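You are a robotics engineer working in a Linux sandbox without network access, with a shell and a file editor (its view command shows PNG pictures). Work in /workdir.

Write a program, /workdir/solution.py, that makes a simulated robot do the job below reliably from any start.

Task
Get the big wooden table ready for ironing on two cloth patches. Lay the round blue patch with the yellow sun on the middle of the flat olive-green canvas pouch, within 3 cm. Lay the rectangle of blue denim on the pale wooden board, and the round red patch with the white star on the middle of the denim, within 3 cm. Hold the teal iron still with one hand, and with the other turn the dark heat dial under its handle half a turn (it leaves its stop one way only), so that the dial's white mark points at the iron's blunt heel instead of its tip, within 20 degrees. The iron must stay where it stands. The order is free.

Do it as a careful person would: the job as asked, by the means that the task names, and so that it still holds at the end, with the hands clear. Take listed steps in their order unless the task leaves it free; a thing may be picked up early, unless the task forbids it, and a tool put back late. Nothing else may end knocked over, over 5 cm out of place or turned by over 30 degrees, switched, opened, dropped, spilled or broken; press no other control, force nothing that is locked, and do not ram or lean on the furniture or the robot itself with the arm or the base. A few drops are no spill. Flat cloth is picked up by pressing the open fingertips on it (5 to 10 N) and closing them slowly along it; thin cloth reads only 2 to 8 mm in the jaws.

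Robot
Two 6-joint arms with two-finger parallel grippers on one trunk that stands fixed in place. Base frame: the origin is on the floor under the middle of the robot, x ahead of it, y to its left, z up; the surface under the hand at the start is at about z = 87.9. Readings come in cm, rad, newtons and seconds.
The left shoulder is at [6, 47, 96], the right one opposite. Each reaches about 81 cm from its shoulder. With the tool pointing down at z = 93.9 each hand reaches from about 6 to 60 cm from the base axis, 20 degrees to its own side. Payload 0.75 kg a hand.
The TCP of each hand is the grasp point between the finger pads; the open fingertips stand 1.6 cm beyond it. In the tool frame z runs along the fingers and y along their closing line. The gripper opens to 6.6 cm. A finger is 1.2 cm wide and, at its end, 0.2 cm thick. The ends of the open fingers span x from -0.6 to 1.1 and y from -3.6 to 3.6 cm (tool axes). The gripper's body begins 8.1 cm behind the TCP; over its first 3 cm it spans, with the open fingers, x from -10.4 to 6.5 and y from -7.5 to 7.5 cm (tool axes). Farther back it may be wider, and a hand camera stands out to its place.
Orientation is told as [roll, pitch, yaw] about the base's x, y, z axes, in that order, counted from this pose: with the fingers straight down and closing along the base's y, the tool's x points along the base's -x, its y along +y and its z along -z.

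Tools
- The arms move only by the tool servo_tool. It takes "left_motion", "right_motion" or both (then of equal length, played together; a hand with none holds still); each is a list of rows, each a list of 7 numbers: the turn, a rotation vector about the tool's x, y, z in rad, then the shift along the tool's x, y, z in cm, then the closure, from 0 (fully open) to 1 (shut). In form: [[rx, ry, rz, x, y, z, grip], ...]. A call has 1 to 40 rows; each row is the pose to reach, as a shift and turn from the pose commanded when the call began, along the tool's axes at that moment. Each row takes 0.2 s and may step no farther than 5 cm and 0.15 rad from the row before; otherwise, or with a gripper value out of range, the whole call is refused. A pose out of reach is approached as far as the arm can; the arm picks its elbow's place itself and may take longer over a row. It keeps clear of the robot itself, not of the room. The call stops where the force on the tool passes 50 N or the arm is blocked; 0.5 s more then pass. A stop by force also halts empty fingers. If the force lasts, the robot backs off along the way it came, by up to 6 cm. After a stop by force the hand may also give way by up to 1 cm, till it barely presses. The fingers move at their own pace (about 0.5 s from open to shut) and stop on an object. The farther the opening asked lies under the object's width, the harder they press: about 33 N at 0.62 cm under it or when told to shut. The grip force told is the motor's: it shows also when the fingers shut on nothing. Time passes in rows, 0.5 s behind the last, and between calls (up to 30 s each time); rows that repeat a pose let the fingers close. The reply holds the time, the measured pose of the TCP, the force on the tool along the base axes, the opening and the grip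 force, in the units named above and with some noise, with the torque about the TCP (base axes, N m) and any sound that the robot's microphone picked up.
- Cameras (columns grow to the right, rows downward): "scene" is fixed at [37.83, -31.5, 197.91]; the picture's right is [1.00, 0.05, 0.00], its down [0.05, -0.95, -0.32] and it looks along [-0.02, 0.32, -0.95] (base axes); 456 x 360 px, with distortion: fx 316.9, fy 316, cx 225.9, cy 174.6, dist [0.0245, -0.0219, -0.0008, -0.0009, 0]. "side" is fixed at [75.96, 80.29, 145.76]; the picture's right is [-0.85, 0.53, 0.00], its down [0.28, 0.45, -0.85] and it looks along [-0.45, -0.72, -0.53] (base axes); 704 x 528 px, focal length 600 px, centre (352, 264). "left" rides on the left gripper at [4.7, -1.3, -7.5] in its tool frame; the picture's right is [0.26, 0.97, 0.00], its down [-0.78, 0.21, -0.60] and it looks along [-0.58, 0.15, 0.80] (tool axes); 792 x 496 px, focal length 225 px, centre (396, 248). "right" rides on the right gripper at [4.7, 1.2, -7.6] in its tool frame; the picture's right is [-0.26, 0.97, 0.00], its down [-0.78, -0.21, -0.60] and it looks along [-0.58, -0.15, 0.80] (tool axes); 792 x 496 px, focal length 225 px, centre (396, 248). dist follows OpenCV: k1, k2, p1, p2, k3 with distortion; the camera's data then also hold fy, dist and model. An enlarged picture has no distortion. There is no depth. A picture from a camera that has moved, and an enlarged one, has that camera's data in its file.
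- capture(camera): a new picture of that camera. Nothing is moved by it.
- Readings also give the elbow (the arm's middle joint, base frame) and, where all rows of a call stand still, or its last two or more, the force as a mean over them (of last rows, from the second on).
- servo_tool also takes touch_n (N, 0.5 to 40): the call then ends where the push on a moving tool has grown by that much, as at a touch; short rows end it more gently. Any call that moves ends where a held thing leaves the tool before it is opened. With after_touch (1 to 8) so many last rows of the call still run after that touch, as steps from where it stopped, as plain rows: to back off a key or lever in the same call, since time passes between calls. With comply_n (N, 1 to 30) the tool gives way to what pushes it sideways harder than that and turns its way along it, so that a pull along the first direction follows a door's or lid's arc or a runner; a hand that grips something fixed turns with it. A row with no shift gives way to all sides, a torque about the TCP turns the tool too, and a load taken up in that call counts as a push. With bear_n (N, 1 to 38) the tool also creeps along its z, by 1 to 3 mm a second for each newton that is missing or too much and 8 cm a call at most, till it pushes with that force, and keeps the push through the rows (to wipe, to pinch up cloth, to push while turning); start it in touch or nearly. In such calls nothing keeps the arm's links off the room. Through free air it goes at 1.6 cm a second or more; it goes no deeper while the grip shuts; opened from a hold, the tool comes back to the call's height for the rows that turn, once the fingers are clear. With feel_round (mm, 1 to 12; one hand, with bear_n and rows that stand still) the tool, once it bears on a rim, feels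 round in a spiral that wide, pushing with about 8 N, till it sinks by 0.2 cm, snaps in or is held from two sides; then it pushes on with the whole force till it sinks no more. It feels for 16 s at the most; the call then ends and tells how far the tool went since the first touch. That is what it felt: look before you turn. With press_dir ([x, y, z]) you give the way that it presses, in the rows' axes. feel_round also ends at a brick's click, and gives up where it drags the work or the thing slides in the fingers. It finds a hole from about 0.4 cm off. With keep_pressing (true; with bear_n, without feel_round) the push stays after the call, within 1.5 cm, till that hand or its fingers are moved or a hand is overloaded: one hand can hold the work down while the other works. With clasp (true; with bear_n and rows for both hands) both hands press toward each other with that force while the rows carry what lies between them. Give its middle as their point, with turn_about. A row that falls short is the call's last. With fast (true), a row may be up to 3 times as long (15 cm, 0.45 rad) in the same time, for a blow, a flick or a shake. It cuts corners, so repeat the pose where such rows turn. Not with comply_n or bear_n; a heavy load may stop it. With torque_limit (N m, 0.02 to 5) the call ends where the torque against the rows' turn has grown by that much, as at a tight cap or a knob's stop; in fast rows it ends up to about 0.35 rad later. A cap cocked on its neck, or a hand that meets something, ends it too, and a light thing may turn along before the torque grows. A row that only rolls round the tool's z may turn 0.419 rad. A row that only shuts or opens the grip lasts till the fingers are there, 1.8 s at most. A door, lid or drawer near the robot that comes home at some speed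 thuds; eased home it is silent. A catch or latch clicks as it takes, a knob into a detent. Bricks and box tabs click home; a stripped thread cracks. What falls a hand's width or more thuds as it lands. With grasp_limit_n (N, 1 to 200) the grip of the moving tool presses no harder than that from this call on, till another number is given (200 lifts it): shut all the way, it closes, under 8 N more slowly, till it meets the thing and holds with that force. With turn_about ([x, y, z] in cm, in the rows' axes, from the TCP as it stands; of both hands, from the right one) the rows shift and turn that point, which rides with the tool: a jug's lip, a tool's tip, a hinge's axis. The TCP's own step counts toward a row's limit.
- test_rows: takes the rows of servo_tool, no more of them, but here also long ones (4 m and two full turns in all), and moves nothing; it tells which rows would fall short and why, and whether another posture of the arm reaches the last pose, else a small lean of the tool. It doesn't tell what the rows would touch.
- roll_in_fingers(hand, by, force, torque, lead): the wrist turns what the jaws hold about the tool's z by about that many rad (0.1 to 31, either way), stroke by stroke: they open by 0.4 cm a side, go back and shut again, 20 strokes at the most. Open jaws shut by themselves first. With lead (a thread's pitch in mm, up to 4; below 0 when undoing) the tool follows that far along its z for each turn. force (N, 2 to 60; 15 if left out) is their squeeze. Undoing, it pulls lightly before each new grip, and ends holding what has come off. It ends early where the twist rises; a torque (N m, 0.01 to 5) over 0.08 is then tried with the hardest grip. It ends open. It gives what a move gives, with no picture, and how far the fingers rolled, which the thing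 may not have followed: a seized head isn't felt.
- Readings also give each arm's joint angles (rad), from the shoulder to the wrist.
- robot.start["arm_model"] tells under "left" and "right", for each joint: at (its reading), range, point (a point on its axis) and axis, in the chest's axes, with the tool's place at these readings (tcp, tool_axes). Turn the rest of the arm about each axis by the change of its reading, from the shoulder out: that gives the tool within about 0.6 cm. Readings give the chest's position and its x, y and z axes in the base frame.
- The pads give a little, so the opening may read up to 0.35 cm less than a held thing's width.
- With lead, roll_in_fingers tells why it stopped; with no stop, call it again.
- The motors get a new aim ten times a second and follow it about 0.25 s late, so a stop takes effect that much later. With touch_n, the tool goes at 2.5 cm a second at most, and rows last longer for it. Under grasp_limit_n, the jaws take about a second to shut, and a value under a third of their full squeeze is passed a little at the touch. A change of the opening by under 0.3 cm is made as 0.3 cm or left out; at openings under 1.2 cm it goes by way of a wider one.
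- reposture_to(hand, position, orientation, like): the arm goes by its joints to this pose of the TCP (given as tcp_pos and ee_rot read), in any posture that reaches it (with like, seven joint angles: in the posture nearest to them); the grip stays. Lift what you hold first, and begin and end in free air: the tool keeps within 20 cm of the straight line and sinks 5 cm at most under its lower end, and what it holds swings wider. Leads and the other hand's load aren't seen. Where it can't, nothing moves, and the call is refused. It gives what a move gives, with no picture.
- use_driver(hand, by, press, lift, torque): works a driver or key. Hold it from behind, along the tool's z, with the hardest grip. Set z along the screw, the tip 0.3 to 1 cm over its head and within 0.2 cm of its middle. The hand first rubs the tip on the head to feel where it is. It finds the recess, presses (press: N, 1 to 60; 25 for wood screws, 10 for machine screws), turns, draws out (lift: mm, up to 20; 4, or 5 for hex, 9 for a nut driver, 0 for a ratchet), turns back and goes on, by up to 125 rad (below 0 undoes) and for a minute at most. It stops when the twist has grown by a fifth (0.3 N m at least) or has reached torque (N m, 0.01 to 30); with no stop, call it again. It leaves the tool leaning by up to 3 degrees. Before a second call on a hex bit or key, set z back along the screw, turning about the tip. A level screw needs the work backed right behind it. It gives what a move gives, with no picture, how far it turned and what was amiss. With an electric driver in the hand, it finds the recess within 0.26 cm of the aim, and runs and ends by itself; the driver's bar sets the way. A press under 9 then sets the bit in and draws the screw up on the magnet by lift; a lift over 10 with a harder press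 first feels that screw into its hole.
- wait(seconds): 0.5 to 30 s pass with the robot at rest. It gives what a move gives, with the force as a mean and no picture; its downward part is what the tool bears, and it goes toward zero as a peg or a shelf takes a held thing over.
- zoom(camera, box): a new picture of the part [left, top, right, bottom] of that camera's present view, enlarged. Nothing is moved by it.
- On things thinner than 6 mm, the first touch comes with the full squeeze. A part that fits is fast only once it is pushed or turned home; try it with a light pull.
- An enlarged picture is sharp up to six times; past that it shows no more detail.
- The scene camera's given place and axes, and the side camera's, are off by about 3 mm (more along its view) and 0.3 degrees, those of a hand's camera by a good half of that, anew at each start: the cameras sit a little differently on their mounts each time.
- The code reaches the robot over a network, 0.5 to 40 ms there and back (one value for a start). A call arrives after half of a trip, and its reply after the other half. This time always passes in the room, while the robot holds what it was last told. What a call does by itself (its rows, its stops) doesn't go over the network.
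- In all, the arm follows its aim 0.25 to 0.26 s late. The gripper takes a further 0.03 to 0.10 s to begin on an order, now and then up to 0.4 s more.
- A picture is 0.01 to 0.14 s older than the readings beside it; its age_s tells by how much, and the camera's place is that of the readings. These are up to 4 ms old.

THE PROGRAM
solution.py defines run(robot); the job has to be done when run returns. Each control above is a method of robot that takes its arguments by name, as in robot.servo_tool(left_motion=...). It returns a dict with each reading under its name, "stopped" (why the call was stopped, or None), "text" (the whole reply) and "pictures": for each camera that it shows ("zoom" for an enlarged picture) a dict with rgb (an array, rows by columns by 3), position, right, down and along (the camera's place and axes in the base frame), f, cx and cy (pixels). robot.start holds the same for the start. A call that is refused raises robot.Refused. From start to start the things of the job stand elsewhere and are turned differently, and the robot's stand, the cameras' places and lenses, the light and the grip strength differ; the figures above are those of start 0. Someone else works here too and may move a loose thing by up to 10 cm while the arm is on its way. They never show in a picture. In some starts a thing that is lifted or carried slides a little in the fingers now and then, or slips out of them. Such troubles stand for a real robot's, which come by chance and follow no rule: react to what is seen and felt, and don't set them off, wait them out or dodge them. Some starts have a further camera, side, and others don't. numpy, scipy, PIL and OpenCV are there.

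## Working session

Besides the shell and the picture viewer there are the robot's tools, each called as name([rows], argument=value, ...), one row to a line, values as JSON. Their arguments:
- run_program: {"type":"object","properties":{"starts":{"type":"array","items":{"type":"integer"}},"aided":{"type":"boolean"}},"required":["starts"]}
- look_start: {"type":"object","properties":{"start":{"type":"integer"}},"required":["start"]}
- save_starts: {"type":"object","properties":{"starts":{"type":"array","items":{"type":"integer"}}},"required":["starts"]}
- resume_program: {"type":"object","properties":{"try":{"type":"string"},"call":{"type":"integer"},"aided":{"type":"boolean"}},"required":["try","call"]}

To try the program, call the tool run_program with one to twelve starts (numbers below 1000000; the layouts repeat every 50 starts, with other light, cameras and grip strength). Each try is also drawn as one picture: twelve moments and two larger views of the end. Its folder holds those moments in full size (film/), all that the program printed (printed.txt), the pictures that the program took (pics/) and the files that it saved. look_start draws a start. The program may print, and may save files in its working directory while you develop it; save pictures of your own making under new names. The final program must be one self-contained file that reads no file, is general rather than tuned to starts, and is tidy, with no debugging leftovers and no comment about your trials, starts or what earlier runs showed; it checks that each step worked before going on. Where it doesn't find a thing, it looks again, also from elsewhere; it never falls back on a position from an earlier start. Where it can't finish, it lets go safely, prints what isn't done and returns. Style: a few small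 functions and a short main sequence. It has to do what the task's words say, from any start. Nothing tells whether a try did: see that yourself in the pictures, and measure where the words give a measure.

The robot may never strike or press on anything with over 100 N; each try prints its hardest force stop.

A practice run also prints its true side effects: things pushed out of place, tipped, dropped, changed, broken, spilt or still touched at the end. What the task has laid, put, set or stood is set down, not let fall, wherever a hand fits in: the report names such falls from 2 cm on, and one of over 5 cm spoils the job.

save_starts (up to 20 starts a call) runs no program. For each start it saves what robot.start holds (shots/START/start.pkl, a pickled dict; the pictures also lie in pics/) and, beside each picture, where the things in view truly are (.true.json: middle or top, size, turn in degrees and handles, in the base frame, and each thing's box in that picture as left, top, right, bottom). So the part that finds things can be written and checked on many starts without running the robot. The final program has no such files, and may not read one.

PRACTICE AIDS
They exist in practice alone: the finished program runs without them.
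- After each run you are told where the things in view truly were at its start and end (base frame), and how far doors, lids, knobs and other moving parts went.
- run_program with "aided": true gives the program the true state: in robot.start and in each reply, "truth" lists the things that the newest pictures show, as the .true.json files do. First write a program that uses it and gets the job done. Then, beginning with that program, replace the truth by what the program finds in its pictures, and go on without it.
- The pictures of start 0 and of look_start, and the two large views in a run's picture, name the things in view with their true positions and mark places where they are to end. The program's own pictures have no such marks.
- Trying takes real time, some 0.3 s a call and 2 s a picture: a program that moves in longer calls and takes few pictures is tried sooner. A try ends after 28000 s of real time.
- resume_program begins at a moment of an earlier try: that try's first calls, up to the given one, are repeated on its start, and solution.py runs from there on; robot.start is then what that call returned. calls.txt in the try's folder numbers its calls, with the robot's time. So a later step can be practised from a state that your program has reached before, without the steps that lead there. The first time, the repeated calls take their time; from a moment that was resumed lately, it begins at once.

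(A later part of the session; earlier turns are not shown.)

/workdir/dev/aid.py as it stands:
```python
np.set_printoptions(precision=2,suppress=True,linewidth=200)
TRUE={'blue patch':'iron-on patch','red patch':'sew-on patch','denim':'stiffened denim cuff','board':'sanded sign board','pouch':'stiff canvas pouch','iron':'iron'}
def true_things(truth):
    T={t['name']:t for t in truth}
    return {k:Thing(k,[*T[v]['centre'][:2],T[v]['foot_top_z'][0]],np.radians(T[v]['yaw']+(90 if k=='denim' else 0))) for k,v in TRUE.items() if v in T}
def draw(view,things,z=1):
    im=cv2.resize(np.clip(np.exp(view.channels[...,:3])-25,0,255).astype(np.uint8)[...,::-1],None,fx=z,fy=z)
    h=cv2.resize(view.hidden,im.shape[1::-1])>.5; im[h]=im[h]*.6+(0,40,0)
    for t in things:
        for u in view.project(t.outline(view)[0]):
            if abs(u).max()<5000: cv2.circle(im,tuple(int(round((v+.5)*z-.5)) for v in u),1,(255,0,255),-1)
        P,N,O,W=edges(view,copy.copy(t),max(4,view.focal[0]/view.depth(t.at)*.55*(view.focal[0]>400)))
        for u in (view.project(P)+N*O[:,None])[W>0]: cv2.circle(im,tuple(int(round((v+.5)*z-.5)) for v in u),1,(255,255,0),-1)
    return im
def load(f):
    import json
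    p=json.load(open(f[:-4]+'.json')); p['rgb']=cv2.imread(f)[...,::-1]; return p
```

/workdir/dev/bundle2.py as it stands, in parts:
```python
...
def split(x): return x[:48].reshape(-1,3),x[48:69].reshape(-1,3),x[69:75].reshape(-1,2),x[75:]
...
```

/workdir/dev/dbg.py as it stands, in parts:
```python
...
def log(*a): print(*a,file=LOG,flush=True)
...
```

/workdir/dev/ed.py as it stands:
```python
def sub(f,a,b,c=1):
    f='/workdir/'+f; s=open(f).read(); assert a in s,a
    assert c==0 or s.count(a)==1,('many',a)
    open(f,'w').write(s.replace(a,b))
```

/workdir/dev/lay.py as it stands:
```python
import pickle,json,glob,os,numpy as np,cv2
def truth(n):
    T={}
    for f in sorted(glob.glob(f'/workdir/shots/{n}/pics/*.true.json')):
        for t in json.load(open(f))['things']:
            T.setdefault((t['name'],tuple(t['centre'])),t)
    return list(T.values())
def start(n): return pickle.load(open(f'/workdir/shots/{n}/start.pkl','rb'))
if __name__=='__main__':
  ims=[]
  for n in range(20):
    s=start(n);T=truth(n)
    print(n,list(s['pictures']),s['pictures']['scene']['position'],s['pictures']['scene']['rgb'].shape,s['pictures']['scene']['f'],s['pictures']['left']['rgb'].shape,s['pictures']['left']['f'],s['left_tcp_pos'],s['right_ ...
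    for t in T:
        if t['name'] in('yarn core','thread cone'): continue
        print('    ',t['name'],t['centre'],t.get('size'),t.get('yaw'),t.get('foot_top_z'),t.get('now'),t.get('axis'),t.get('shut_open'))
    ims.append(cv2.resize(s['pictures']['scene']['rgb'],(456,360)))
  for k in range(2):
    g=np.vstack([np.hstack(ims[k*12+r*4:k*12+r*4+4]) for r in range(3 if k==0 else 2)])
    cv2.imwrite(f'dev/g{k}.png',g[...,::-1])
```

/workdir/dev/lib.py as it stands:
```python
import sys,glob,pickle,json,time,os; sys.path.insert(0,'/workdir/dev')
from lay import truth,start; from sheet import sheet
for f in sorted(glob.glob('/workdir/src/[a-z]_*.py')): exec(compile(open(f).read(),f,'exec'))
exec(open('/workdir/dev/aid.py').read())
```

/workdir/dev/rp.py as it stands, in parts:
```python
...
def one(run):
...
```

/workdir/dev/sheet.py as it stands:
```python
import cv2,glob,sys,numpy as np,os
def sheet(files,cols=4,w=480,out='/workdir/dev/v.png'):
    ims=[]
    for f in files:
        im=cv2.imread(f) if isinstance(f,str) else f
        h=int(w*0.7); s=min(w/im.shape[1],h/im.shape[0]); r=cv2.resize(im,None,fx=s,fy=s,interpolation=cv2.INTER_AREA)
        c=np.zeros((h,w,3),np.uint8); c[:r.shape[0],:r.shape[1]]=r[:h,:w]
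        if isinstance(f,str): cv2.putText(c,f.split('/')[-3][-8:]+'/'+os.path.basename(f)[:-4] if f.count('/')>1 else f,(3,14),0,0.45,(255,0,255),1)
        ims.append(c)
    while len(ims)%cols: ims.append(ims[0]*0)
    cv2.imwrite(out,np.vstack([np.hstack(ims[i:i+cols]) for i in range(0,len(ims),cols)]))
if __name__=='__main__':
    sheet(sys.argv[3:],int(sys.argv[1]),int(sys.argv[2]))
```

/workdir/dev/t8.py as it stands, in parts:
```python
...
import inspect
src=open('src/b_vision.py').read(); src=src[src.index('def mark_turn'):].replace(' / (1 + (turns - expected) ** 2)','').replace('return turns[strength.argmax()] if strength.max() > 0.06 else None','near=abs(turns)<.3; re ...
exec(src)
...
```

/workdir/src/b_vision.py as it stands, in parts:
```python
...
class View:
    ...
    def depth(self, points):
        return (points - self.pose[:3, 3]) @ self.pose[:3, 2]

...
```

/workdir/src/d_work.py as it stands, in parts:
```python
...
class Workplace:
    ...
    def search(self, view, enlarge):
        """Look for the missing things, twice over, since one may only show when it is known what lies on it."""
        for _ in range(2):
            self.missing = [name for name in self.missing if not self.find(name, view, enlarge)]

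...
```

```bash
cd /workdir && for s in 19 22 25; do echo == $s; W=230 dev/lg 051_start$s | grep -B14 -A6 SETBACK; done
```

```text
== 19
224 345.2 l glide 2 [ 0.2 0.2 -0.1 0. ] [41.93,48.3,90.2] gap 6.61 0.0  err [-0.2 0.1 -0.4] [ 1 3 8 3 -8 0]
225 346.1 l glide 2 [-0.7 -0.3 -1.4 0. ] [42.17,48.17,90.57] gap 6.61 0.1  err [ 0.1 0. -0. ] [ 3 0 0 -5 -3 0]
 look 72 [-0. 0.1 -0.1] [-0.4 -0.2 0.2] blue patch m1.00 s0.98 at [39. 48.9] -7 d0.3 true [38.9,47.8,87.7] yaw -143.0 |pou 0.8 0.3
227 349.2 l glide 3 [ 0.7 -0.4 2.6 0. ] [42.07,47.68,89.59] gap 6.61 0.0  err [-0.1 -0. 0.2] [ 0 -7 2 0 0 3]
228 350.1 l glide 2 [-0.5 0.1 -0.1 0. ] [42.04,47.68,89.24] gap 6.59 0.1  err [-0.1 -0.1 -0.2] [-4 2 2 6 0 -4]
229 351.0 l glide 2 [-0.4 0.1 -0.8 0. ] [42.29,47.62,89.42] gap 6.61 0.0  err [ 0.2 -0.1 0. ] [-2 2 -4 0 -1 0]
230 353.5 l touch_down 10 [0.1 0. 0.6 0. ] [42.48,47.72,89.3] gap 6.59 0.0 
231 355.4 l glide 7 [3. 0. 0.3 0. ] [40.57,47.78,89.32] gap 6.59 0.1  err [ 0.5 -0.1 -0. ] [ -4 8 -10 2 -6 25]
232 357.1 l set_jaws 1 [0. 0. 0. 1.] [40.42,48.21,89.29] gap 5.22 10.4 
233 358.4 l glide 4 [-0.7 -0.2 -4.9 1. ] [39.84,48.06,92.7] gap 5.2 10.2  err [-0.6 -0.1 -0.1] [ 1 -8 13 -4 10 -14]
234 363.0 l travel 19 [-11. -13.2 1.7 1. ] [50.25,34.2,93.19] gap 5.2 10.3  err [0.2 0.1 0.1] [ -5 6 -13 18 10 -10]
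 look 73 [-0. 0.2 -0.2] [-0.8 0.4 0.1] pouch m1.00 s0.45 at [47.6 36.2] 6 d0.6 true [47.4,35.2,88.6] yaw -174.0 
236 365.5 l glide 3 [ 0. -0.7 2.1 1. ] [50.28,33.42,91.62] gap 5.2 10.7  err [ 0.1 -0.1 0.1] [-2 0 -3 0 0 0]
237 368.5 l touch_down 10 [0. 0. 0. 1.] [50.33,33.47,91.22] gap 4.01 0.1 stopped in row 10 (left hand): the held thing left the tool; the commanded pose is now the measured one
SETBACK the left arm was stopped: stopped in row 10 (left hand): the held thing left the tool; the commanded pose is now the measured one
238 371.0 l glide 10 [-0.4 -0.2 -9.2 1. ] [50.42,33.37,99.0] gap 0.0 22.3  err [ 0. -0. 0.8] [ 0 -7 -12 -1 10 -2]
239 371.7 l set_jaws 1 [-0. 0. 0. 1.] [50.42,33.37,99.01] gap 0.0 21.9 
240 372.8 l set_jaws 1 [-0. 0. 0. 0.] [50.37,33.28,99.19] gap 6.55 0.0  err [-0.5 0.6 -0.7] [ 79 5 18 -56 -4 66]
SURVEY 0.9 15.2 14.5 182 
249 386.2 r set_jaws 1 [ 0. 0. -0. 0.8] [21.18,-65.15,115.12] gap 1.49 0.1 
250 395.3 r travel 40 [ 7. 32.9 15.3 0.8] [39.92,-37.33,100.13] gap 1.49 0.1 
== 22
120 178.0 l glide 10 [-0.2 0.2 -6.9 0.2] [45.75,34.5,102.56] gap 5.28 0.0  err [-0.1 -0.1 0. ] [ 0 0 3 -5 1 0] err [-0.3 0.3 0.1] [ 44 0 -4 -32 3 35] err [-0.2 -1.1 -1.4] [-88 35 18 60 -9 -70]
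SURVEY 17.2 16.3 12.1 184 
133 213.4 l set_jaws 1 [ 0. -0. 0. 0.] [21.41,64.09,115.85] gap 6.58 0.0 
134 220.5 l travel 32 [ 9.9 -28.5 21.4 0. ] [35.67,37.55,95.19] gap 6.58 0.1  err [-0.1 0.3 -0.5] [-10 10 6 31 0 -29]
 look 47 [-0.4 -0.3 0.5] [ 1.6 1.6 -0.8] blue patch m0.83 s1.00 at [33. 38.2] -4 d0.1 true [33.5,38.7,87.3] yaw -20.0 |tab 1.0 0.3 |iro 0.6 0.2 |pou 0.8 0.6
136 223.3 l glide 7 [-0.9 0.1 5. 0. ] [36.14,37.3,90.11] gap 6.58 0.0  err [-0.1 -0.2 0. ] [-3 -1 1 -7 1 0]
137 224.2 l glide 2 [-0.1 0.4 -0.1 0. ] [36.4,37.61,90.03] gap 6.58 0.1  err [ 0.1 0.1 -0. ] [ 0 0 1 9 -6 4]
 look 48 [ 0.2 0.3 -0.2] [-0.3 0.1 -0.2] blue patch m0.87 s1.00 at [33.3 38.2] -5 d0.3 true [33.5,38.7,87.3] yaw -20.0 |tab 1.0 0.2 |iro 0.7 0.1 |pou 0.8 0.6
139 226.2 l glide 3 [-0.1 -0.7 1.2 0. ] [36.26,37.19,88.94] gap 6.58 0.1  err [-0.1 0.1 -0. ] [ 3 0 0 -2 2 -3]
140 228.8 l touch_down 10 [0. 0. 0. 0.] [36.27,37.15,88.83] gap 6.57 0.1 
141 230.7 l glide 7 [2.4 0.1 0. 0. ] [34.88,37.85,88.84] gap 6.58 0.3  err [ 0.6 -0.6 -0. ] [ -8 9 -11 -7 -18 24]
142 231.4 l set_jaws 1 [0. 0. 0. 1.] [34.84,37.93,88.82] gap 6.5 9.4 
143 232.7 l glide 4 [-0.5 0.1 -4.7 1. ] [34.45,38.28,92.19] gap 6.5 9.8  err [-0.4 0.4 -0.1] [ 8 2 2 0 21 -5]
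144 236.0 l travel 22 [-13.2 12.4 0.3 1. ] [41.17,38.68,93.36] gap 4.51 0.1 stopped in row 9 (left hand): the held thing left the tool; the commanded pose is now the measured one
SETBACK the left arm was stopped: stopped in row 9 (left hand): the held thing left the tool; the commanded pose is now the measured one
145 238.6 l glide 10 [ 0.1 -0.2 -8.1 1. ] [41.07,38.63,100.5] gap 0.02 0.0  err [-0.2 -0. 0.2] [ 0 -10 6 -3 -2 -2]
146 239.3 l set_jaws 1 [ 0. -0. 0. 1.] [41.05,38.59,100.61] gap 0.01 0.0 
147 240.8 l set_jaws 1 [ 0. -0. 0. 0.] [40.97,38.59,100.64] gap 6.57 0.0  err [-0.1 0.4 -0.6] [ 56 8 16 -51 -10 45]
SURVEY 13.5 16.3 12.1 184 
156 252.3 l set_jaws 1 [-0. -0. 0. 0.] [22.02,64.58,115.22] gap 6.57 0.1 
157 259.4 l travel 32 [ 6.7 -29.3 22.1 0. ] [40.32,39.82,95.03] gap 6.57 0.0  err [-0. 0.4 -0.4] [ -7 8 3 35 0 -17]
== 25
148 238.3 r glide 10 [ 0. 0.2 -7. 0. ] [44.3,2.36,107.7] gap 6.55 0.1  err [-0.1 0.1 0.3] [ 0 -4 2 4 -4 -4]
149 240.9 l glide 10 [-0.1 0. -7. 0.2] [41.69,20.26,103.29] gap 5.33 0.0  err [0. 0.3 0.1] [ 8 -3 4 -5 7 6] err [ 0.1 0.6 -0. ] [ 45 22 -17 -36 5 40] err [-0.1 -1.2 -0.4] [-72 34 -13 43 2 -60]
SURVEY 13.4 19.5 23.2 182 
161 278.0 l set_jaws 1 [ 0. -0. 0. 0.] [22.1,64.87,116.07] gap 6.6 0.1 
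162 286.8 l travel 40 [ 18.2 -33.2 18.4 0. ] [35.9,30.5,96.86] gap 6.6 0.0 
163 288.3 l travel 5 [-1.4 -0.4 0.6 0. ] [35.28,29.22,96.06] gap 6.6 0.1  err [-0.2 0.6 -1.1] [ -6 17 18 33 -3 -19]
 look 55 [ 0.7 -0.2 0.5] [ 0.4 1.7 -0.5] blue patch m0.77 s1.00 at [35.9 32.2] 3 d0.2 true [36.1,32.0,88.8] yaw 63.0 |tab 1.0 0.7 |iro 0.6 0.3 |pou 1.0 0.3 |den 1.0 0.3 |red 0.7 0.4
165 290.9 l glide 6 [-0.6 -0. 4.5 0. ] [34.99,28.7,91.64] gap 6.6 0.1  err [-0.2 -0.2 0.1] [-7 -3 0 -1 2 -6]
166 291.8 l glide 2 [0.3 0.1 0.1 0. ] [35.12,28.93,91.5] gap 6.6 0.1  err [-0.1 0. -0.1] [ 0 -1 3 -1 -2 0]
 look 56 [-0.4 0.1 -0. ] [ 0. -0.8 0. ] blue patch m0.85 s1.00 at [35.9 32.2] 3 d0.0 true [36.1,32.0,88.8] yaw 63.0 |tab 0.9 0.7 |iro 0.6 0.2 |pou 1.0 0.8 |red 1.0 0.2
168 293.7 l glide 3 [-0. 0.2 1.2 0. ] [35.27,28.94,90.3] gap 6.6 0.1  err [-0. 0.1 0.1] [ 2 0 -1 0 6 -2]
169 296.2 l touch_down 10 [0. 0. 0. 0.] [35.27,28.94,90.3] gap 6.6 0.0 
170 298.1 l glide 7 [2.4 0.1 0. 0. ] [36.01,30.58,90.28] gap 6.6 0.1  err [ 0. -0.7 -0. ] [-13 10 -13 -10 2 -9]
171 303.1 l set_jaws 1 [ 0. -0. -0. 1.] [36.09,31.26,90.28] gap 0.0 19.8 
SETBACK the blue patch is not in the jaws,which read 0.0 cm
172 305.6 l glide 10 [ 0.1 0.5 -8.4 1. ] [36.19,31.32,97.62] gap 0.0 19.7  err [-0. 0.1 0.3] [ 0 -9 0 2 1 1]
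173 306.3 l set_jaws 1 [-0. 0. -0. 1.] [36.19,31.32,97.62] gap 0.0 20.5 
174 307.4 l set_jaws 1 [-0. 0. -0. 0.] [36.16,31.31,97.73] gap 6.6 0.1  err [-0.3 0.4 -0.8] [ 61 9 20 -50 -5 47]
SURVEY 10.8 19.5 23.2 182 
184 322.7 l set_jaws 1 [-0. 0. 0. 0.] [21.89,64.83,115.21] gap 6.6 0.0 
185 331.5 l travel 40 [ 10.2 -26.4 16.1 0. ] [36.74,40.99,99.64] gap 6.6 0.0 
```

```bash
cd /workdir && for d in runs/04[4-9]_* runs/05*; do [ -f $d/log.txt ] && grep -H -B3 "set_jaws<grip<take_by_rim" $d/log.txt | grep -e "take_by_rim" -e err| grep -v touch_down | sed -e 's/runs\///' -e 's/\/log.txt./ /' -e 's/  */ /g' | awk '{ if ($0 ~ /err/) {e=$0; sub(/^[^ ]* /,"",e)} else if ($0 ~ /grip</) {n=split($0,a,"gap"); print $1, $4, a[2], e} }'; done
```

```text
048_start11 l  6.5 10.2  err [ 0.2 1. -0. ] [ 18 9 -13 9 7 27]
051_start12 l  6.32 10.0  err [-0.1 -1.1 -0.1] [-18 9 -10 -26 0 -26]
051_start13 l  6.49 10.7  err [ 0.5 -0.3 -0. ] [ 2 11 -14 -2 -6 -17]
051_start14 l  6.47 9.2  err [ 0.5 -0.6 -0. ] [ -6 11 -13 -10 -15 -18]
051_start15 l  6.5 9.3  err [ 0. -0.4 -0. ] [ -4 6 -8 -4 -1 -19]
051_start17 l  6.37 9.7  err [-0.5 -0.9 0. ] [-17 -5 7 -18 4 -22]
051_start18 l  6.5 10.3  err [ 0.6 -0.5 0.1] [ -9 10 -14 -4 -10 -22]
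051_start19 l  5.22 10.4  err [ 0.5 -0.1 -0. ] [ -4 8 -10 2 -6 25]
051_start20 l  6.47 9.9  err [ 0.2 0. -0.2] [-2 11 -3 6 -8 11]
051_start21 l  5.67 10.4  err [ 0.3 -0.6 -0. ] [ -6 10 -11 -8 -9 -22]
051_start22 l  6.5 9.4  err [ 0.6 -0.6 -0. ] [ -8 9 -11 -7 -18 24]
051_start22 l  6.44 9.1  err [ 0.8 0.1 -0. ] [ 7 13 -16 1 -11 -15]
051_start23 l  6.53 10.0  err [ 0.2 0.2 -0.1] [ 7 3 -3 2 0 4]
051_start25 l  0.0 19.8  err [ 0. -0.7 -0. ] [-13 10 -13 -10 2 -9]
051_start25 l  6.53 9.5  err [-0.3 -0.2 -0.1] [ -9 1 0 0 9 -14]
```

```bash
cd /workdir && W=250 dev/lg 051_start17 | grep -B12 -A8 -m1 SETBACK
```

```text
 look 15 [0.2 0.1 0. ] [0.5 1.3 0. ] iron m0.75 s0.65 at [49.5 6. ] 253 d0.2 true [49.7,5.5,96.5] yaw -107.0 |pou 0.9 0.3 |boa 0.7 0.1
 MARK 16 2 exp -2 true 0.0
37 85.4 l glide 2 [ 1.5 -0.2 -0.6 0.2] [48.66,5.68,97.01] gap 5.3 0.1  err [-0.1 -0.2 -0.2] [-2 4 -1 0 -4 -2]
38 86.3 l glide 2 [ 0.3 -0.4 0.1 0.2] [48.7,5.84,97.02] gap 5.3 0.3  err [-0. 0. -0.2] [ 0 2 4 3 -2 -6]
39 87.3 l glide 2 [ 0.7 0.3 -0.1 0.2] [48.78,5.98,97.14] gap 5.3 0.1  err [ 0. 0.1 -0.1] [ 1 0 0 -6 0 2]
40 89.9 l touch_down 10 [-2.1 -0.1 0.8 0.2] [48.97,5.85,97.03] gap 5.29 0.1 
41 91.0 l set_jaws 1 [0. 0. 0. 1.] [48.98,5.88,97.01] gap 4.07 19.4 
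42 95.0 l swing 17 [ 2.3 -0.4 -0.3 1. ] [49.79,6.36,97.87] gap 4.06 19.0  err [0. 0.2 0.2] [ 4 -6 4 12 -5 -11]
43 95.9 l set_jaws 1 [-0. -0. 0. 0.2] [49.65,6.18,97.84] gap 5.27 0.6 
44 96.8 l glide 2 [ 0.8 0.1 -0. 0.2] [49.61,6.38,97.8] gap 5.26 0.1  err [-0. 0. -0.2] [ -3 3 0 -19 7 6]
 look 17 [0. 0.2 0.1] [-0.2 0.2 -0.1] iron m0.41 s0.67 at [49.4 6.1] 254 d0.1 true [49.6,5.5,96.5] yaw -107.0 |tab 0.8 0.3 |boa 1.0 0.2 |den 0.9 0.7
 look 18 [0.6 0.4 0.6] [ 2.4 -1.1 0.3] iron m0.19 s0.53 at [49. 6.2] 248 d0.6 true [49.6,5.5,96.5] yaw -107.0 |den 0.7 0.3
SETBACK the iron is not where it was
46 101.0 l glide 10 [-0.4 -0.4 -7.2 0.2] [43.79,9.79,99.45] gap 5.26 0.1  err [-0.2 0.1 -0.7] [ 0 7 5 -7 -7 1]
47 102.2 r set_jaws 1 [-0. -0. 0. 1.] [46.65,-5.75,100.03] gap 3.7 3.5 
48 103.1 r set_jaws 1 [-0. 0. 0. 0.] [46.65,-5.74,100.04] gap 6.6 0.1 
49 105.7 r glide 10 [ 1.7 -0.3 -8.3 0. ] [47.88,-11.6,103.54] gap 6.6 0.0  err [-0.2 -0. 0. ] [ 0 0 0 -1 6 -2] err [-0.4 1. -0.7] [ 81 22 6 -46 -4 56] err [-0.8 -0.6 -0.6] [-102 0 20 71 -1 -79]
SURVEY 16.0 16.1 12.7 35 ? 
62 160.9 r travel 40 [ 1.3 38.9 6.5 0. ] [49.45,-37.52,111.93] gap 6.6 0.0 
63 166.6 r travel 26 [15.1 4.3 18.2 0. ] [48.82,-13.7,107.92] gap 6.6 0.2  err [ 0.1 0.3 -1.4] [ 9 14 11 -17 -18 -3]
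 look 25 [-0. 0. 0.1] [0.2 0. 0.1] iron m0.85 s0.95 at [49.5 5.9] 253 d0.2 true [49.6,5.5,96.5] yaw -107.0 |tab 1.0 0.3 |pou 1.0 0.3 |boa 1.0 0.6 |den 1.0 0.6 |blu 1.0 0.4 |red 0.8 0.5
```

```bash
cd /workdir && python3 dev/sheet.py 2 792 runs/051_start17/fit015.jpg runs/051_start17/fit017.jpg runs/051_start25/fit055.jpg runs/051_start25/fit056.jpg; ls runs/051_start25 | grep -v -e "^fit" -e "^look" -e "^mark"; ls runs/051_start25/film
```

```text
calls.txt
film
film.png
log.txt
pics
printed.txt
solution.py
00_0s.png
01_16s.png
02_59s.png
03_99s.png
04_126s.png
05_160s.png
06_201s.png
07_250s.png
08_303s.png
09_420s.png
10_500s.png
11_575s.png
```

View /workdir/dev/v.png

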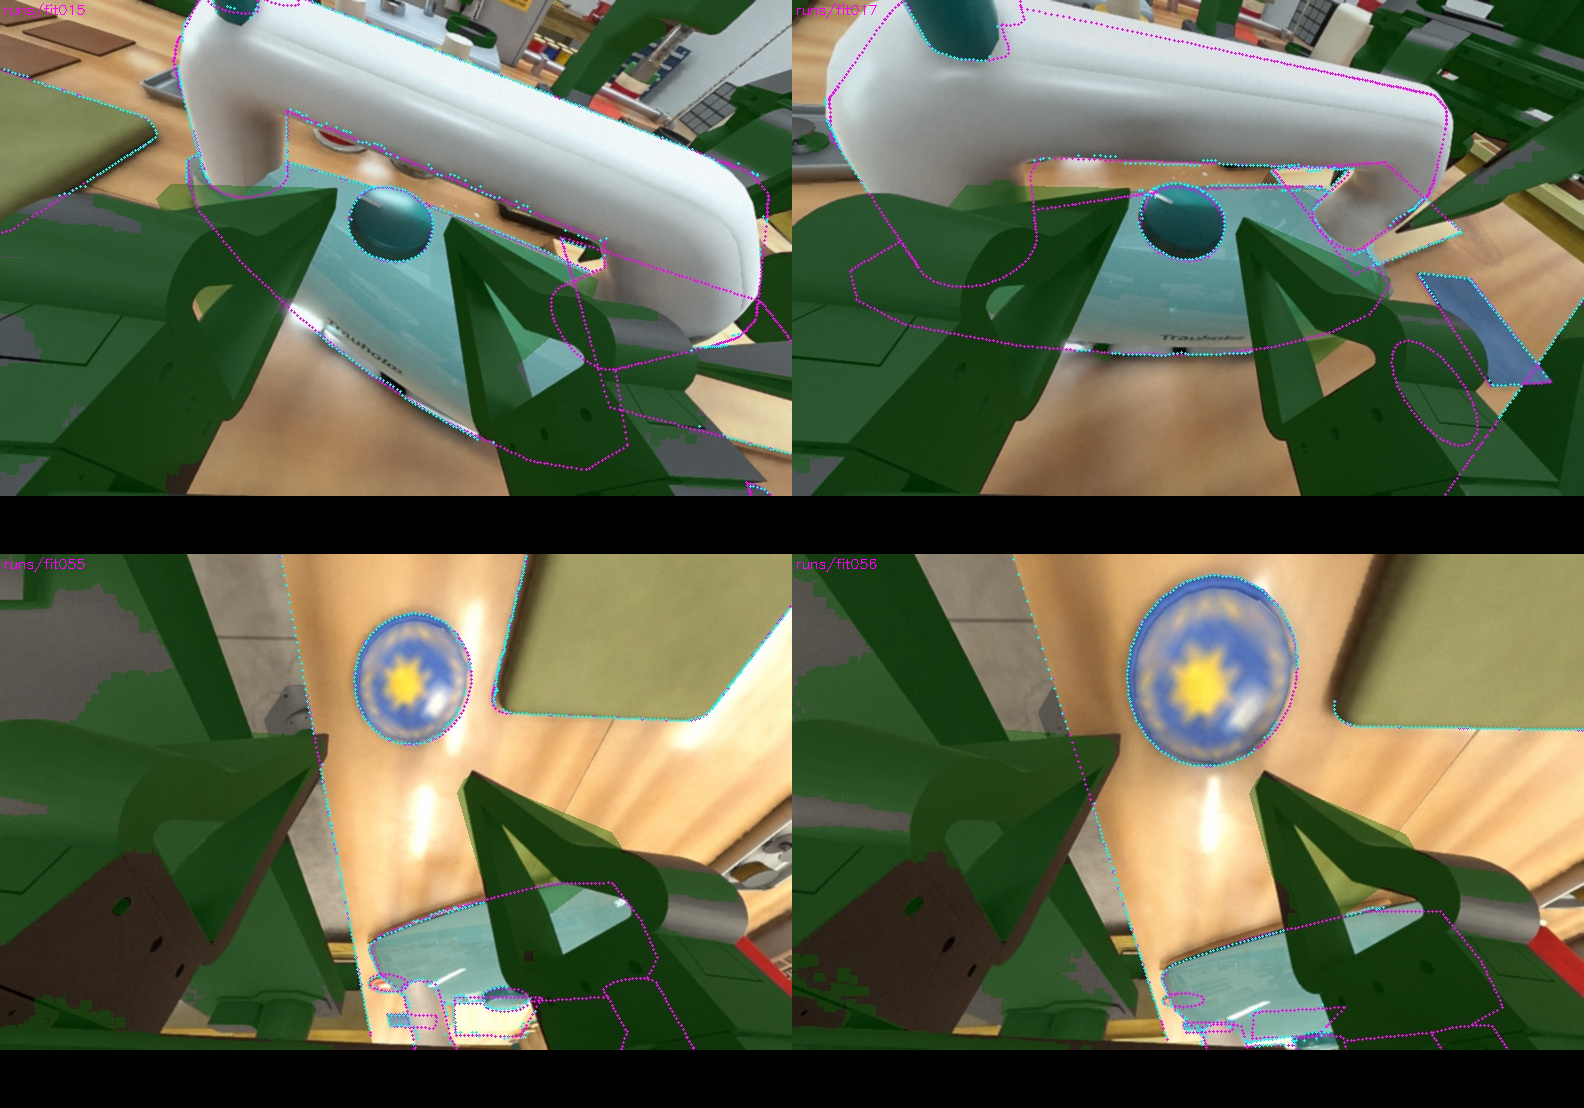

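```bash
cd /workdir && cat dev/rp.py; grep -h "look.* iron m" runs/05*/log.txt | sed -e 's/.*iron m\([0-9.]*\) .*/\1/' | sort -n | awk '{a[NR]=$1} END{print NR; for(i=1;i<=25;i++) printf "%s ",a[i]; print ""; print a[int(NR*.1)],a[int(NR/2)]}'
```

```text
# replay the hand looks of aided runs: rp.py RUN...
from lib import *
import lib
from multiprocessing import Pool
def mount(side):
    st=start(0)
    class R: start=st
    return inv(Arm(R,side).read_pose)@View(st['pictures'][side]).pose
def seq(run):
    fs=sorted([f for f in glob.glob(f'/workdir/runs/{run}/pics/*_[lr]*.png') if '/000_' not in f],key=lambda f:int(os.path.basename(f).split('_')[0])); L={}
    for f in sorted(glob.glob(f'/workdir/runs/{run}/look*.pkl')): d=pickle.load(open(f,'rb')); L.setdefault(d[0],(f[-7:-4],d))
    return zip(fs,L.values())
import re
def gap(run,side,c):
    g=6.6
    for l in open(f'/workdir/runs/{run}/log.txt'):
        m=re.match(r'(\d+) \S+ ([lr]) .* gap (\S+)',l)
        if m and int(m[1])<=c and m[2]==side[0]: g=float(m[3])
    return g
class A(Arm):
    joints=property(lambda s:s.q+s.offsets); read_pose=property(lambda s:s.raw)
def one(run):
    class R: start=None
    w=Workplace.__new__(Workplace); w.arms=[A(R,'left'),A(R,'right')]; w.missing=[]; out=[]; off=None
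    for f,(k,(c,p0,T,pl,p,TR)) in seq(run):
        side=f.split('_')[-1][:-4]; a=w.arms[side=='right']; v=View(load(f)); a.raw=v.pose@inv(mount(side)); a.q=Arm(R,side).inverse(a.raw)
        a.reading={side+'_finger_gap':gap(run,side,c)}
        true=true_things(TR.values()); T=[(Table if t[0]=='table' else Thing)(*t) for t in T]
        if off is None:
            X=np.array([[*true[t.name].at[:2],1] for t in T if t.name in true]); off=np.linalg.lstsq(X,np.array([t.at[:2] for t in T if t.name in true]),rcond=None)[0]
        for t in T:
            if t.name in true:
                t.at[:2]=np.r_[true[t.name].at[:2],1]@off
                if 'patch' not in t.name: t.yaw=true[t.name].yaw
        w.things={t.name:t for t in T}; w.capture=lambda cam:v; t=T[0]; at,yaw=t.at.copy(),t.yaw; before=inv(t.pose)@a.pose
        try: v=w.look(a,*T[:int(sum(x==1 for x in pl))]); ok=1
        except Moved: ok=0
        u=copy.copy(t); edges(v,u,4); d=inv(before)@inv(frame(about_z(t.yaw if 'patch' not in t.name else yaw),t.at))@a.pose
        out.append((run,k,side[0],t.name,ok,u.match,norm(t.at-at),np.degrees(abs(t.yaw-yaw))*('patch' not in t.name),norm(d[:3,3]),np.degrees(norm(turn_of(d))),abs(a.offsets).max()))
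        if not ok or u.match<.65 or out[-1][6]>.8: cv2.imwrite(f'/tmp/rp_{run}_{k}.jpg',draw(v,T))
    return out
if __name__=='__main__':
    os.system('rm -f /tmp/rp_*'); t0=time.time(); O=sum(Pool(2).map(one,sys.argv[1:],1),[]); E=np.array([o[4:] for o in O])
    print(len(O),'looks',round(2*(time.time()-t0)/len(O),2),'s; failed',int((E[:,0]==0).sum()))
    for i,n in enumerate('match shift yaw tcp turn offs'.split()): print(n,np.percentile(E[:,i+1],[0,2,10,50,90,98,100]).round(2))
    for o in [o for o in O if not o[4] or o[5]<.65 or o[6]>.8][:int(os.environ.get('N',20))]: print(*[round(x,2) if isinstance(x,float) else x for x in o])
268
0.19 0.41 0.63 0.63 0.64 0.64 0.65 0.65 0.66 0.66 0.66 0.66 0.66 0.67 0.67 0.67 0.67 0.67 0.68 0.68 0.68 0.68 0.68 0.69 0.69 
0.69 0.79
```

```bash
cd /workdir && cp -r src /tmp/src_051 && cat dev/ed.py dev/lib.py | head -40 && python3 - <<'E'
import sys; sys.path.insert(0,'dev')
from ed import sub
sub('b_vision','''    near = abs(offsets) < np.maximum(reach / 2, 0.13 * view.focal[0] / view.depth(points))
    thing.match = (good & near).sum() / max(seen.sum(), 1)
''','''    pixel_sizes = view.depth(points) / view.focal[0]
    near = abs(offsets) < np.maximum(reach / 2, 0.13 / pixel_sizes)
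    thing.match = pixel_sizes[good & near].sum() / max(pixel_sizes[seen].sum(), 1e-9)
''')
E
dev/mk m6; cd dev && time OMP_NUM_THREADS=1 python3 rp.py 051_start17 051_start19 047_start4 051_start25
```

```text
def sub(f,a,b,c=1):
    f='/workdir/'+f; s=open(f).read(); assert a in s,a
    assert c==0 or s.count(a)==1,('many',a)
    open(f,'w').write(s.replace(a,b))
import sys,glob,pickle,json,time,os; sys.path.insert(0,'/workdir/dev')
from lay import truth,start; from sheet import sheet
for f in sorted(glob.glob('/workdir/src/[a-z]_*.py')): exec(compile(open(f).read(),f,'exec'))
exec(open('/workdir/dev/aid.py').read())
1362 solution.py
199 looks 1.02 s; failed 1
match [0.45 0.63 0.68 0.81 0.99 1.   1.  ]
shift [0.   0.03 0.05 0.19 0.41 0.62 0.98]
yaw [0.   0.   0.   0.24 0.76 0.95 3.37]
tcp [0.   0.04 0.1  0.27 0.67 1.14 1.82]
turn [0.   0.12 0.21 0.57 1.38 2.59 5.51]
offs [0.01 0.01 0.02 0.04 0.06 0.07 0.07]
051_start17 017 l iron 0 0.45 0.0 0.0 0.0 0.0 0.04
051_start17 103 r denim 1 1.0 0.98 0.03 0.65 1.08 0.03
051_start19 051 r iron 1 0.65 0.24 0.39 0.21 0.63 0.03
051_start19 059 r iron 1 0.64 0.35 0.27 0.33 0.41 0.04
047_start4 012 l iron 1 0.63 0.31 0.79 0.31 0.42 0.05
047_start4 013 l iron 1 0.62 0.14 0.81 0.36 0.53 0.05
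047_start4 040 l iron 1 0.64 0.15 0.91 0.11 0.67 0.06
047_start4 085 r red patch 1 0.58 0.06 0.0 0.15 0.33 0.02
051_start25 017 l iron 1 0.64 0.42 0.46 0.46 0.86 0.04
051_start25 021 l iron 1 0.63 0.35 0.45 0.44 0.72 0.04
051_start25 029 l iron 1 0.65 0.28 0.08 0.34 0.59 0.04Traceback (most recent call last):
  File "<stdin>", line 3, in <module>
  File "/workdir/dev/ed.py", line 2, in sub
    f='/workdir/'+f; s=open(f).read(); assert a in s,a
                       ~~~~^^^
FileNotFoundError: [Errno 2] No such file or directory: '/workdir/b_vision'

real	1m42.246s
user	3m5.594s
sys	0m0.791s
```

```bash
cd /workdir && python3 - <<'E'
import sys; sys.path.insert(0,'dev')
from ed import sub
sub('src/b_vision.py','''    near = abs(offsets) < np.maximum(reach / 2, 0.13 * view.focal[0] / view.depth(points))
    thing.match = (good & near).sum() / max(seen.sum(), 1)
''','''    pixel_sizes = view.depth(points) / view.focal[0]
    near = abs(offsets) < np.maximum(reach / 2, 0.13 / pixel_sizes)
    thing.match = pixel_sizes[good & near].sum() / max(pixel_sizes[seen].sum(), 1e-9)
''')
E
dev/mk m6; cd dev && time OMP_NUM_THREADS=1 python3 rp.py 051_start17 051_start19 047_start4 051_start25
```

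```text
1363 solution.py
199 looks 0.95 s; failed 1
match [0.45 0.65 0.69 0.8  0.99 1.   1.  ]
shift [0.   0.03 0.05 0.19 0.41 0.62 0.98]
yaw [0.   0.   0.   0.24 0.76 0.95 3.37]
tcp [0.   0.04 0.1  0.27 0.67 1.14 1.82]
turn [0.   0.12 0.21 0.57 1.38 2.59 5.51]
offs [0.01 0.01 0.02 0.04 0.06 0.07 0.07]
051_start17 017 l iron 0 0.45 0.0 0.0 0.0 0.0 0.04
051_start17 103 r denim 1 1.0 0.98 0.03 0.65 1.08 0.03
051_start19 055 r iron 1 0.65 0.38 0.59 0.41 0.67 0.03
051_start19 059 r iron 1 0.64 0.35 0.27 0.33 0.41 0.04
047_start4 085 r red patch 1 0.55 0.06 0.0 0.15 0.33 0.02
real	1m35.304s
user	2m52.843s
sys	0m0.671s
```

```bash
cd /workdir/dev && cat > t20.py <<'E'
from rp import *
import rp, lib
f0=lib.fit_hand_view
def f(view,things,plays,cp):
    p,T=f0(view,things,plays,cp)
    if T[0].name=='iron': print(round(T[0].match,2),end=' ')
    return p,T
lib.fit_hand_view=f
s0=rp.seq
rp.seq=lambda run:list(s0(run))[:20]
one('051_start17')
E
OMP_NUM_THREADS=1 python3 t20.py
```

```text
0.86 0.83 0.8 0.77 0.75 0.79 0.8 0.76 0.42 0.1 0.86 0.82 0.8 0.84 0.76 0.8 0.81 0.82 0.74 0.79 0.69 
```

```bash
cd /workdir && cp /tmp/src_051/b_vision.py src/ && cat > dev/dr.py <<'E'
import sys,glob,re
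for d in sorted(glob.glob(f'/workdir/runs/{sys.argv[1]}*')):
    out=[];p0=None;last=None
    for l in open(d+'/log.txt'):
        m=re.search(r'iron m.*true \[([^\]]*)\] yaw (\S+)',l)
        if m:
            p=[float(x) for x in m[1].split(',')[:2]]+[float(m[2])]; p0=p0 or p
            s='(%.1f %.1f %.0f)'%tuple(a-b for a,b in zip(p,p0))
            if s!=last and last: out.append(s)
            last=s
        if 'set_jaws<grip<turn_dial' in l: out.append('HOLD')
        if 'set_jaws<grip<stroke' in l: out.append('s')
        if 'SURVEY' in l: out.append('|')
    print(d[-11:],''.join(out))
E
python3 dev/dr.py 051; python3 dev/dr.py 047
```

```text
051_start12 |HOLD(0.1 0.0 0)ss(0.2 0.1 0)ss(0.3 0.1 0)s(0.3 0.2 0)s(0.3 0.1 0)s(0.3 0.2 0)||||
051_start13 |HOLD(0.1 0.0 1)(0.1 0.1 1)s(0.4 -0.3 0)s(0.6 -0.4 0)ss(0.7 -0.5 -1)s(0.9 -0.6 -1)(0.8 -0.6 -1)s(0.9 -0.6 -1)|||||
051_start14 |HOLD(-0.2 -0.1 0)s(-0.3 -0.1 0)ss(-0.3 -0.2 -1)ss(-0.4 -0.3 -1)s||||
051_start15 |HOLDss(0.0 -0.1 0)sss(-0.1 -0.2 0)s(-0.2 -0.3 0)(-0.1 -0.2 0)s(-0.2 -0.3 0)(-0.1 -0.2 0)s||||
051_start17 |HOLDs(-0.1 0.0 0)|HOLD(-0.2 0.0 0)s(-0.1 -0.1 0)s(0.0 -0.2 0)sss(0.1 -0.2 0)|||||
051_start18 |HOLD(-0.1 0.0 -1)s(-0.1 0.1 0)s(-0.1 0.5 2)ss(0.0 0.7 3)ss(-0.1 0.9 4)||||
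051_start19 |HOLD(-0.1 0.0 0)s(-0.1 0.0 -1)(-0.1 0.1 -1)s(0.1 0.2 -3)(0.1 0.3 -3)s(0.1 0.2 -3)s(0.1 0.3 -4)(0.2 0.4 -5)s(0.3 0.5 -5)sss(0.4 0.5 -5)(0.4 0.6 -6)s(0.5 0.7 -6)s(0.5 0.7 -7)ss(0.6 0.8 -7)||||
051_start20 |HOLD(0.0 -0.1 0)s(0.1 -0.1 0)ss(0.1 -0.2 1)s(0.2 -0.2 1)s(0.3 -0.2 1)s||||
051_start21 |HOLD(0.0 0.1 0)s(-0.1 0.2 0)s(-0.2 0.3 1)ss(-0.3 0.5 1)s(-0.4 0.5 1)s(-0.4 0.6 2)||||
051_start22 |HOLD(0.0 -0.1 0)s(0.0 0.0 0)s(0.0 -0.1 0)s(0.1 -0.1 -1)s(0.0 -0.1 -1)ss(0.0 0.0 -1)|||||
051_start23 |HOLD(0.0 0.0 -1)s(0.0 -0.3 -1)s(0.1 -0.5 -1)s(0.0 -0.6 -1)s(0.1 -0.7 -1)s||||
051_start25 |HOLD(-0.2 0.2 0)s(-0.1 0.0 0)s(0.0 0.0 -1)s(0.1 -0.1 -1)(0.0 -0.1 -1)s(0.0 0.0 -1)sss(-0.2 0.1 0)s(-0.3 0.1 0)(-0.2 0.3 0)|||||
047_start10 |(0.2 -0.1 -1)(0.3 -0.2 -1)(0.3 -0.2 -2)|||||
047_start11 |(0.0 0.1 -1)(-0.1 0.1 -1)(-0.1 0.1 -2)|||||||||||
047_start27 |(-0.1 0.1 -1)(-0.2 0.1 -1)(-0.1 0.1 -1)(-0.2 0.2 -1)(-0.3 0.2 -1)(-0.2 0.2 -1)(-0.3 0.2 -1)(-0.4 0.3 -1)(-0.4 0.4 0)|||||
/047_start4 |(-0.2 0.3 -1)(-0.2 0.4 -1)(-0.1 0.3 -1)(-0.1 0.4 -1)(0.0 0.4 -1)(0.0 0.4 0)||||||
/047_start5 |(0.0 -0.1 0)(0.0 -0.1 -1)||||
/047_start6 |(-0.1 0.0 0)(-0.4 0.1 1)(-0.6 0.2 2)(-0.7 0.3 3)(-0.5 0.2 3)(-0.6 0.2 3)(-0.7 0.2 3)(-0.7 0.3 3)|||||
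/047_start7 |(0.1 -0.1 0)(0.1 -0.1 -1)(0.1 0.0 -1)|||||||||||||||||||
/047_start8 |(-0.1 0.0 -1)(-0.2 0.1 -1)(-0.3 0.1 -1)(-0.2 0.0 -2)||||
```

```bash
cd /workdir && cat > dev/dr2.py <<'E'
import sys,glob,re,numpy as np
for d in sorted(glob.glob(f'/workdir/runs/{sys.argv[1]}*')):
    out=[];p0=None;p=None
    for l in open(d+'/log.txt'):
        m=re.search(r'look.*iron m.* at \[([^\]]*)\] (\S+) .*true \[([^\]]*)\] yaw (\S+)',l)
        if m: p=np.array([*map(float,m[1].split()),*map(float,m[3].split(',')[:2])])
        if 'set_jaws<grip<stroke' in l:
            if p0 is None: p0=p
            else: out.append('(%.1f %.1f|%.1f %.1f)'%tuple(p-p0))
    print(d[-11:],''.join(out))
E
python3 dev/dr2.py 051; W=200 dev/lg 051_start19 30 75
```

```text
051_start12 (-0.1 0.0|0.0 0.0)(0.1 0.0|0.1 0.1)(0.1 0.2|0.1 0.1)(0.1 0.1|0.2 0.1)(0.1 0.2|0.2 0.2)(0.2 0.2|0.2 0.1)
051_start13 (0.4 -0.1|0.3 -0.4)(0.7 -0.4|0.5 -0.5)(0.8 -0.6|0.5 -0.5)(1.0 -0.5|0.6 -0.6)(1.0 -0.6|0.7 -0.7)
051_start14 (-0.1 -0.2|-0.1 0.0)(-0.1 -0.2|-0.1 0.0)(-0.2 -0.2|-0.1 -0.1)(-0.2 -0.2|-0.1 -0.1)(-0.2 -0.2|-0.2 -0.2)
051_start15 (0.0 0.0|0.0 0.0)(-0.1 0.0|0.0 -0.1)(0.0 0.0|0.0 -0.1)(0.0 -0.1|0.0 -0.1)(-0.1 -0.1|-0.1 -0.2)(-0.2 -0.1|-0.1 -0.2)(-0.2 -0.1|-0.1 -0.2)
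051_start17 (-0.1 0.0|-0.2 0.0)(-0.1 -0.1|-0.1 -0.1)(0.1 0.0|0.0 -0.2)(0.0 0.0|0.0 -0.2)(0.0 -0.2|0.0 -0.2)
051_start18 (-0.1 0.3|0.0 0.1)(0.1 0.5|0.0 0.5)(0.1 0.5|0.0 0.5)(0.0 0.8|0.1 0.7)(0.1 0.8|0.1 0.7)
051_start19 (-0.1 0.1|0.0 0.1)(0.1 0.5|0.2 0.3)(0.1 0.3|0.2 0.2)(0.2 0.5|0.3 0.4)(0.4 0.5|0.4 0.5)(0.4 0.3|0.4 0.5)(0.4 0.3|0.4 0.5)(0.5 0.3|0.5 0.6)(0.6 0.1|0.6 0.7)(0.6 0.0|0.6 0.7)(0.7 0.0|0.6 0.7)
051_start20 (0.0 0.0|0.1 0.0)(0.0 -0.1|0.1 0.0)(0.1 -0.2|0.1 -0.1)(0.2 -0.3|0.2 -0.1)(0.2 -0.3|0.3 -0.1)
051_start21 (-0.1 0.0|-0.1 0.1)(-0.2 0.1|-0.2 0.2)(-0.1 0.1|-0.2 0.2)(-0.3 0.2|-0.3 0.4)(-0.3 0.3|-0.4 0.4)
051_start22 (0.1 0.0|0.0 0.1)(0.0 0.0|0.0 0.0)(0.1 -0.1|0.1 0.0)(0.1 -0.1|0.0 0.0)(0.1 0.0|0.0 0.0)
051_start23 (0.0 -0.3|0.0 -0.3)(0.2 -0.5|0.1 -0.5)(0.1 -0.6|0.0 -0.6)(0.2 -0.7|0.1 -0.7)
051_start25 (0.0 -0.1|0.1 -0.2)(0.0 -0.2|0.2 -0.2)(0.1 -0.2|0.2 -0.3)(0.1 -0.2|0.2 -0.2)(0.0 -0.1|0.2 -0.2)(-0.1 -0.1|0.2 -0.2)(-0.1 0.0|0.0 -0.1)
 MARK 16 -2 exp 0 true 0.0
40 80.2 r glide 2 [ 0.4 0.2 -0.1 0.2] [43.47,4.74,96.99] gap 5.29 0.0  err [ 0.1 -0.1 0.2] [-1 -3 3 -6 7 4]
41 81.1 r glide 2 [-1.4 -0.4 0.8 0.2] [43.45,4.68,96.81] gap 5.29 0.0  err [ 0. -0.2 -0. ] [ -1 -3 3 19 -1 -20]
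42 83.6 r touch_down 10 [-0.5 -0. 0.2 0.2] [43.49,5.04,96.07] gap 5.29 0.0 
43 85.2 r set_jaws 1 [0. 0. 0. 1.] [43.44,5.09,96.07] gap 4.1 16.3 
44 88.5 r swing 14 [ 0.6 -0.4 0.1 1. ] [43.18,5.35,96.21] gap 4.09 16.6  err [-0.2 -0.1 -0.2] [ 3 -3 13 -16 7 12]
45 89.4 r set_jaws 1 [ 0. -0. -0. 0.2] [43.44,5.22,96.19] gap 5.29 0.0 
46 90.8 r glide 4 [ 3.4 -0. -1.2 0.2] [43.3,5.35,96.4] gap 5.29 0.0  err [ 0. 0. -1.] [ -3 13 2 -2 -10 2]
47 91.8 r glide 3 [ 1. 0.2 -0.4 0.2] [43.31,5.2,97.43] gap 5.27 0.0  err [ 0. -0.1 -0. ] [ 1 0 2 0 12 0]
 look 17 [-0.2 0. 0.2] [ 0.6 -0.2 -0.2] iron m0.82 s0.72 at [43.3 8. ] 318 d0.3 true [43.7,6.5,95.1] yaw -41.0 |tab 0.5 0.3 |boa 0.1 0.3
 MARK 18 12 exp 13 true 13.5
50 95.9 r swing<turn_dial 13 [-1.3 0.6 -0.1 0.2] [43.25,4.83,97.02] gap 5.29 0.0  err [-0.2 0.1 0. ] [ 0 -1 0 -23 -9 26]
 look 19 [ 0.1 -0. -0.3] [-0.5 0.1 -0.1] iron m0.69 s0.70 at [43.5 8.2] 319 d0.2 true [43.7,6.6,95.1] yaw -41.0 |tab 0.7 0.3 |boa 0.1 0.2
 MARK 20 16 exp 12 true 13.5
53 97.8 r glide 2 [-1.5 -0.1 1.1 0.2] [43.42,4.81,97.25] gap 5.29 0.1  err [ 0.1 -0.1 0.3] [-1 -6 2 4 0 0]
54 98.7 r glide 2 [-0.2 -0.3 0.1 0.2] [43.39,4.9,97.0] gap 5.29 0.1  err [ 0. -0. 0.1] [ -1 -1 0 -10 -1 2]
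55 101.2 r touch_down 10 [-0. 0. -0. 0.2] [43.52,5.21,96.07] gap 5.29 0.0 
56 103.0 r set_jaws 1 [-0. 0. 0. 1.] [43.54,5.25,96.07] gap 4.03 16.6 
57 106.3 r swing 14 [ 0.5 -0.3 0.1 1. ] [43.35,5.41,96.21] gap 4.03 16.7  err [-0.1 -0.4 -0.3] [ 0 -4 14 4 4 0]
58 107.0 r set_jaws 1 [-0. 0. 0. 0.2] [43.58,5.29,96.22] gap 5.33 0.1 
59 108.3 r glide 4 [ 3.4 -0.1 -1.3 0.2] [43.16,5.4,96.32] gap 5.35 0.0  err [-0.1 -0. -1.2] [ 0 13 6 -4 -6 7]
60 109.4 r glide 3 [ 1.2 0.3 -0.3 0.2] [43.27,5.36,97.34] gap 5.33 0.0  err [-0.1 -0.1 -0.2] [ 1 1 0 16 2 -20]
61 110.3 r glide 2 [ 0.3 -0. 0. 0.2] [43.37,5.45,97.52] gap 5.33 0.0  err [0.1 0. 0. ] [-2 1 -2 -7 -1 -5]
 look 21 [0. 0.1 0.2] [ 0.5 -0.3 0.1] iron m0.81 s0.72 at [43.6 8.3] 317 d0.2 true [43.9,6.7,95.1] yaw -43.0 |tab 0.5 0.3 |boa 0.0 0.3 |blu 0.5 0.2
 MARK 22 28 exp 31 true 27.8
64 114.6 r swing<turn_dial 14 [-1.3 0.6 -0.1 0.2] [43.37,5.01,97.42] gap 5.35 0.0  err [-0.1 0.1 0.3] [ 1 -3 2 -27 6 42]
 look 23 [ 0. -0. -0.2] [-0.7 0.1 -0.1] iron m0.65 s0.71 at [43.7 8.6] 317 d0.3 true [43.9,6.8,95.1] yaw -43.0 |tab 0.8 0.4
 MARK 24 30 exp 28 true 27.8
67 116.6 r glide 2 [-1.7 -0.3 1.2 0.2] [43.55,5.14,97.27] gap 5.35 0.0  err [ 0.1 -0.1 0.3] [ -1 -5 0 13 0 -17]
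68 117.5 r glide 2 [-0.2 -0.2 0.1 0.2] [43.44,5.31,97.24] gap 5.35 0.1  err [0. 0. 0.3] [ 0 -2 -1 -4 0 1]
69 118.4 r glide 2 [-0.6 0. 0. 0.2] [43.42,5.39,96.93] gap 5.35 0.1  err [-0. 0.2 -0. ] [ 0 3 -1 -33 0 41]
70 120.9 r touch_down 10 [-0. 0. -0. 0.2] [43.61,5.54,96.09] gap 5.33 0.0 
71 122.7 r set_jaws 1 [-0. 0. -0. 1.] [43.68,5.46,96.09] gap 4.1 16.4 
72 125.6 r swing 12 [ 0.7 -0.3 0.2 1. ] [43.52,5.67,96.22] gap 4.1 16.4  err [-0.1 -0.2 -0.1] [ -1 -7 17 -19 -5 11]
73 126.5 r set_jaws 1 [ 0. -0. -0. 0.2] [43.38,5.8,96.23] gap 5.27 0.1 
74 127.8 r glide 4 [ 3.5 0.1 -1.2 0.2] [43.49,5.74,96.4] gap 5.31 0.1  err [ 0.1 -0. -1.1] [-1 18 -6 22 -3 -7]
75 128.9 r glide 3 [ 0.4 0.2 -0.5 0.2] [43.47,5.66,97.19] gap 5.29 0.0  err [ 0.1 -0.1 -0.3] [-1 4 1 -4 1 -4]
76 129.8 r glide 2 [ 0.4 -0.2 -0.1 0.2] [43.39,5.58,97.22] gap 5.29 0.1  err [ 0. -0.2 -0.4] [ 0 3 3 6 6 -5]
 look 25 [0.1 0. 0.3] [ 0.9 -0.2 0. ] iron m0.81 s0.72 at [43.7 8.4] 316 d0.2 true [43.9,6.7,95.1] yaw -43.0 |tab 0.3 0.2 |boa 0.1 0.3 |blu 0.5 0.2
 MARK 26 42 exp 45 true 41.8
79 133.9 r swing<turn_dial 12 [-0.6 0.5 -0. 0.2] [43.41,5.28,97.55] gap 5.31 0.0  err [-0. 0.1 0.7] [ -1 -9 -2 -33 -4 41]
 look 27 [-0. -0. -0.2] [-0.7 0. -0. ] iron m0.66 s0.70 at [43.7 8.4] 317 d0.1 true [43.9,6.7,95.1] yaw -43.0 |tab 0.8 0.4
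 MARK 28 46 exp 42 true 41.8
82 136.0 r glide 2 [-2.8 0.1 0.8 0.2] [43.34,4.92,96.88] gap 5.31 0.1  err [-0.1 -0.2 -0.1] [ 0 -5 10 -7 0 3]
83 136.9 r glide 2 [ 0.9 -0. 0.3 0.2] [43.54,4.92,97.21] gap 5.31 0.1  err [ 0.1 -0.1 0.3] [ 0 -5 1 20 5 -17]
84 137.8 r glide 2 [-0.3 -0.3 0.1 0.2] [43.49,5.12,96.99] gap 5.31 0.0  err [0.1 0.1 0.1] [ 0 1 -3 -2 0 5]
```

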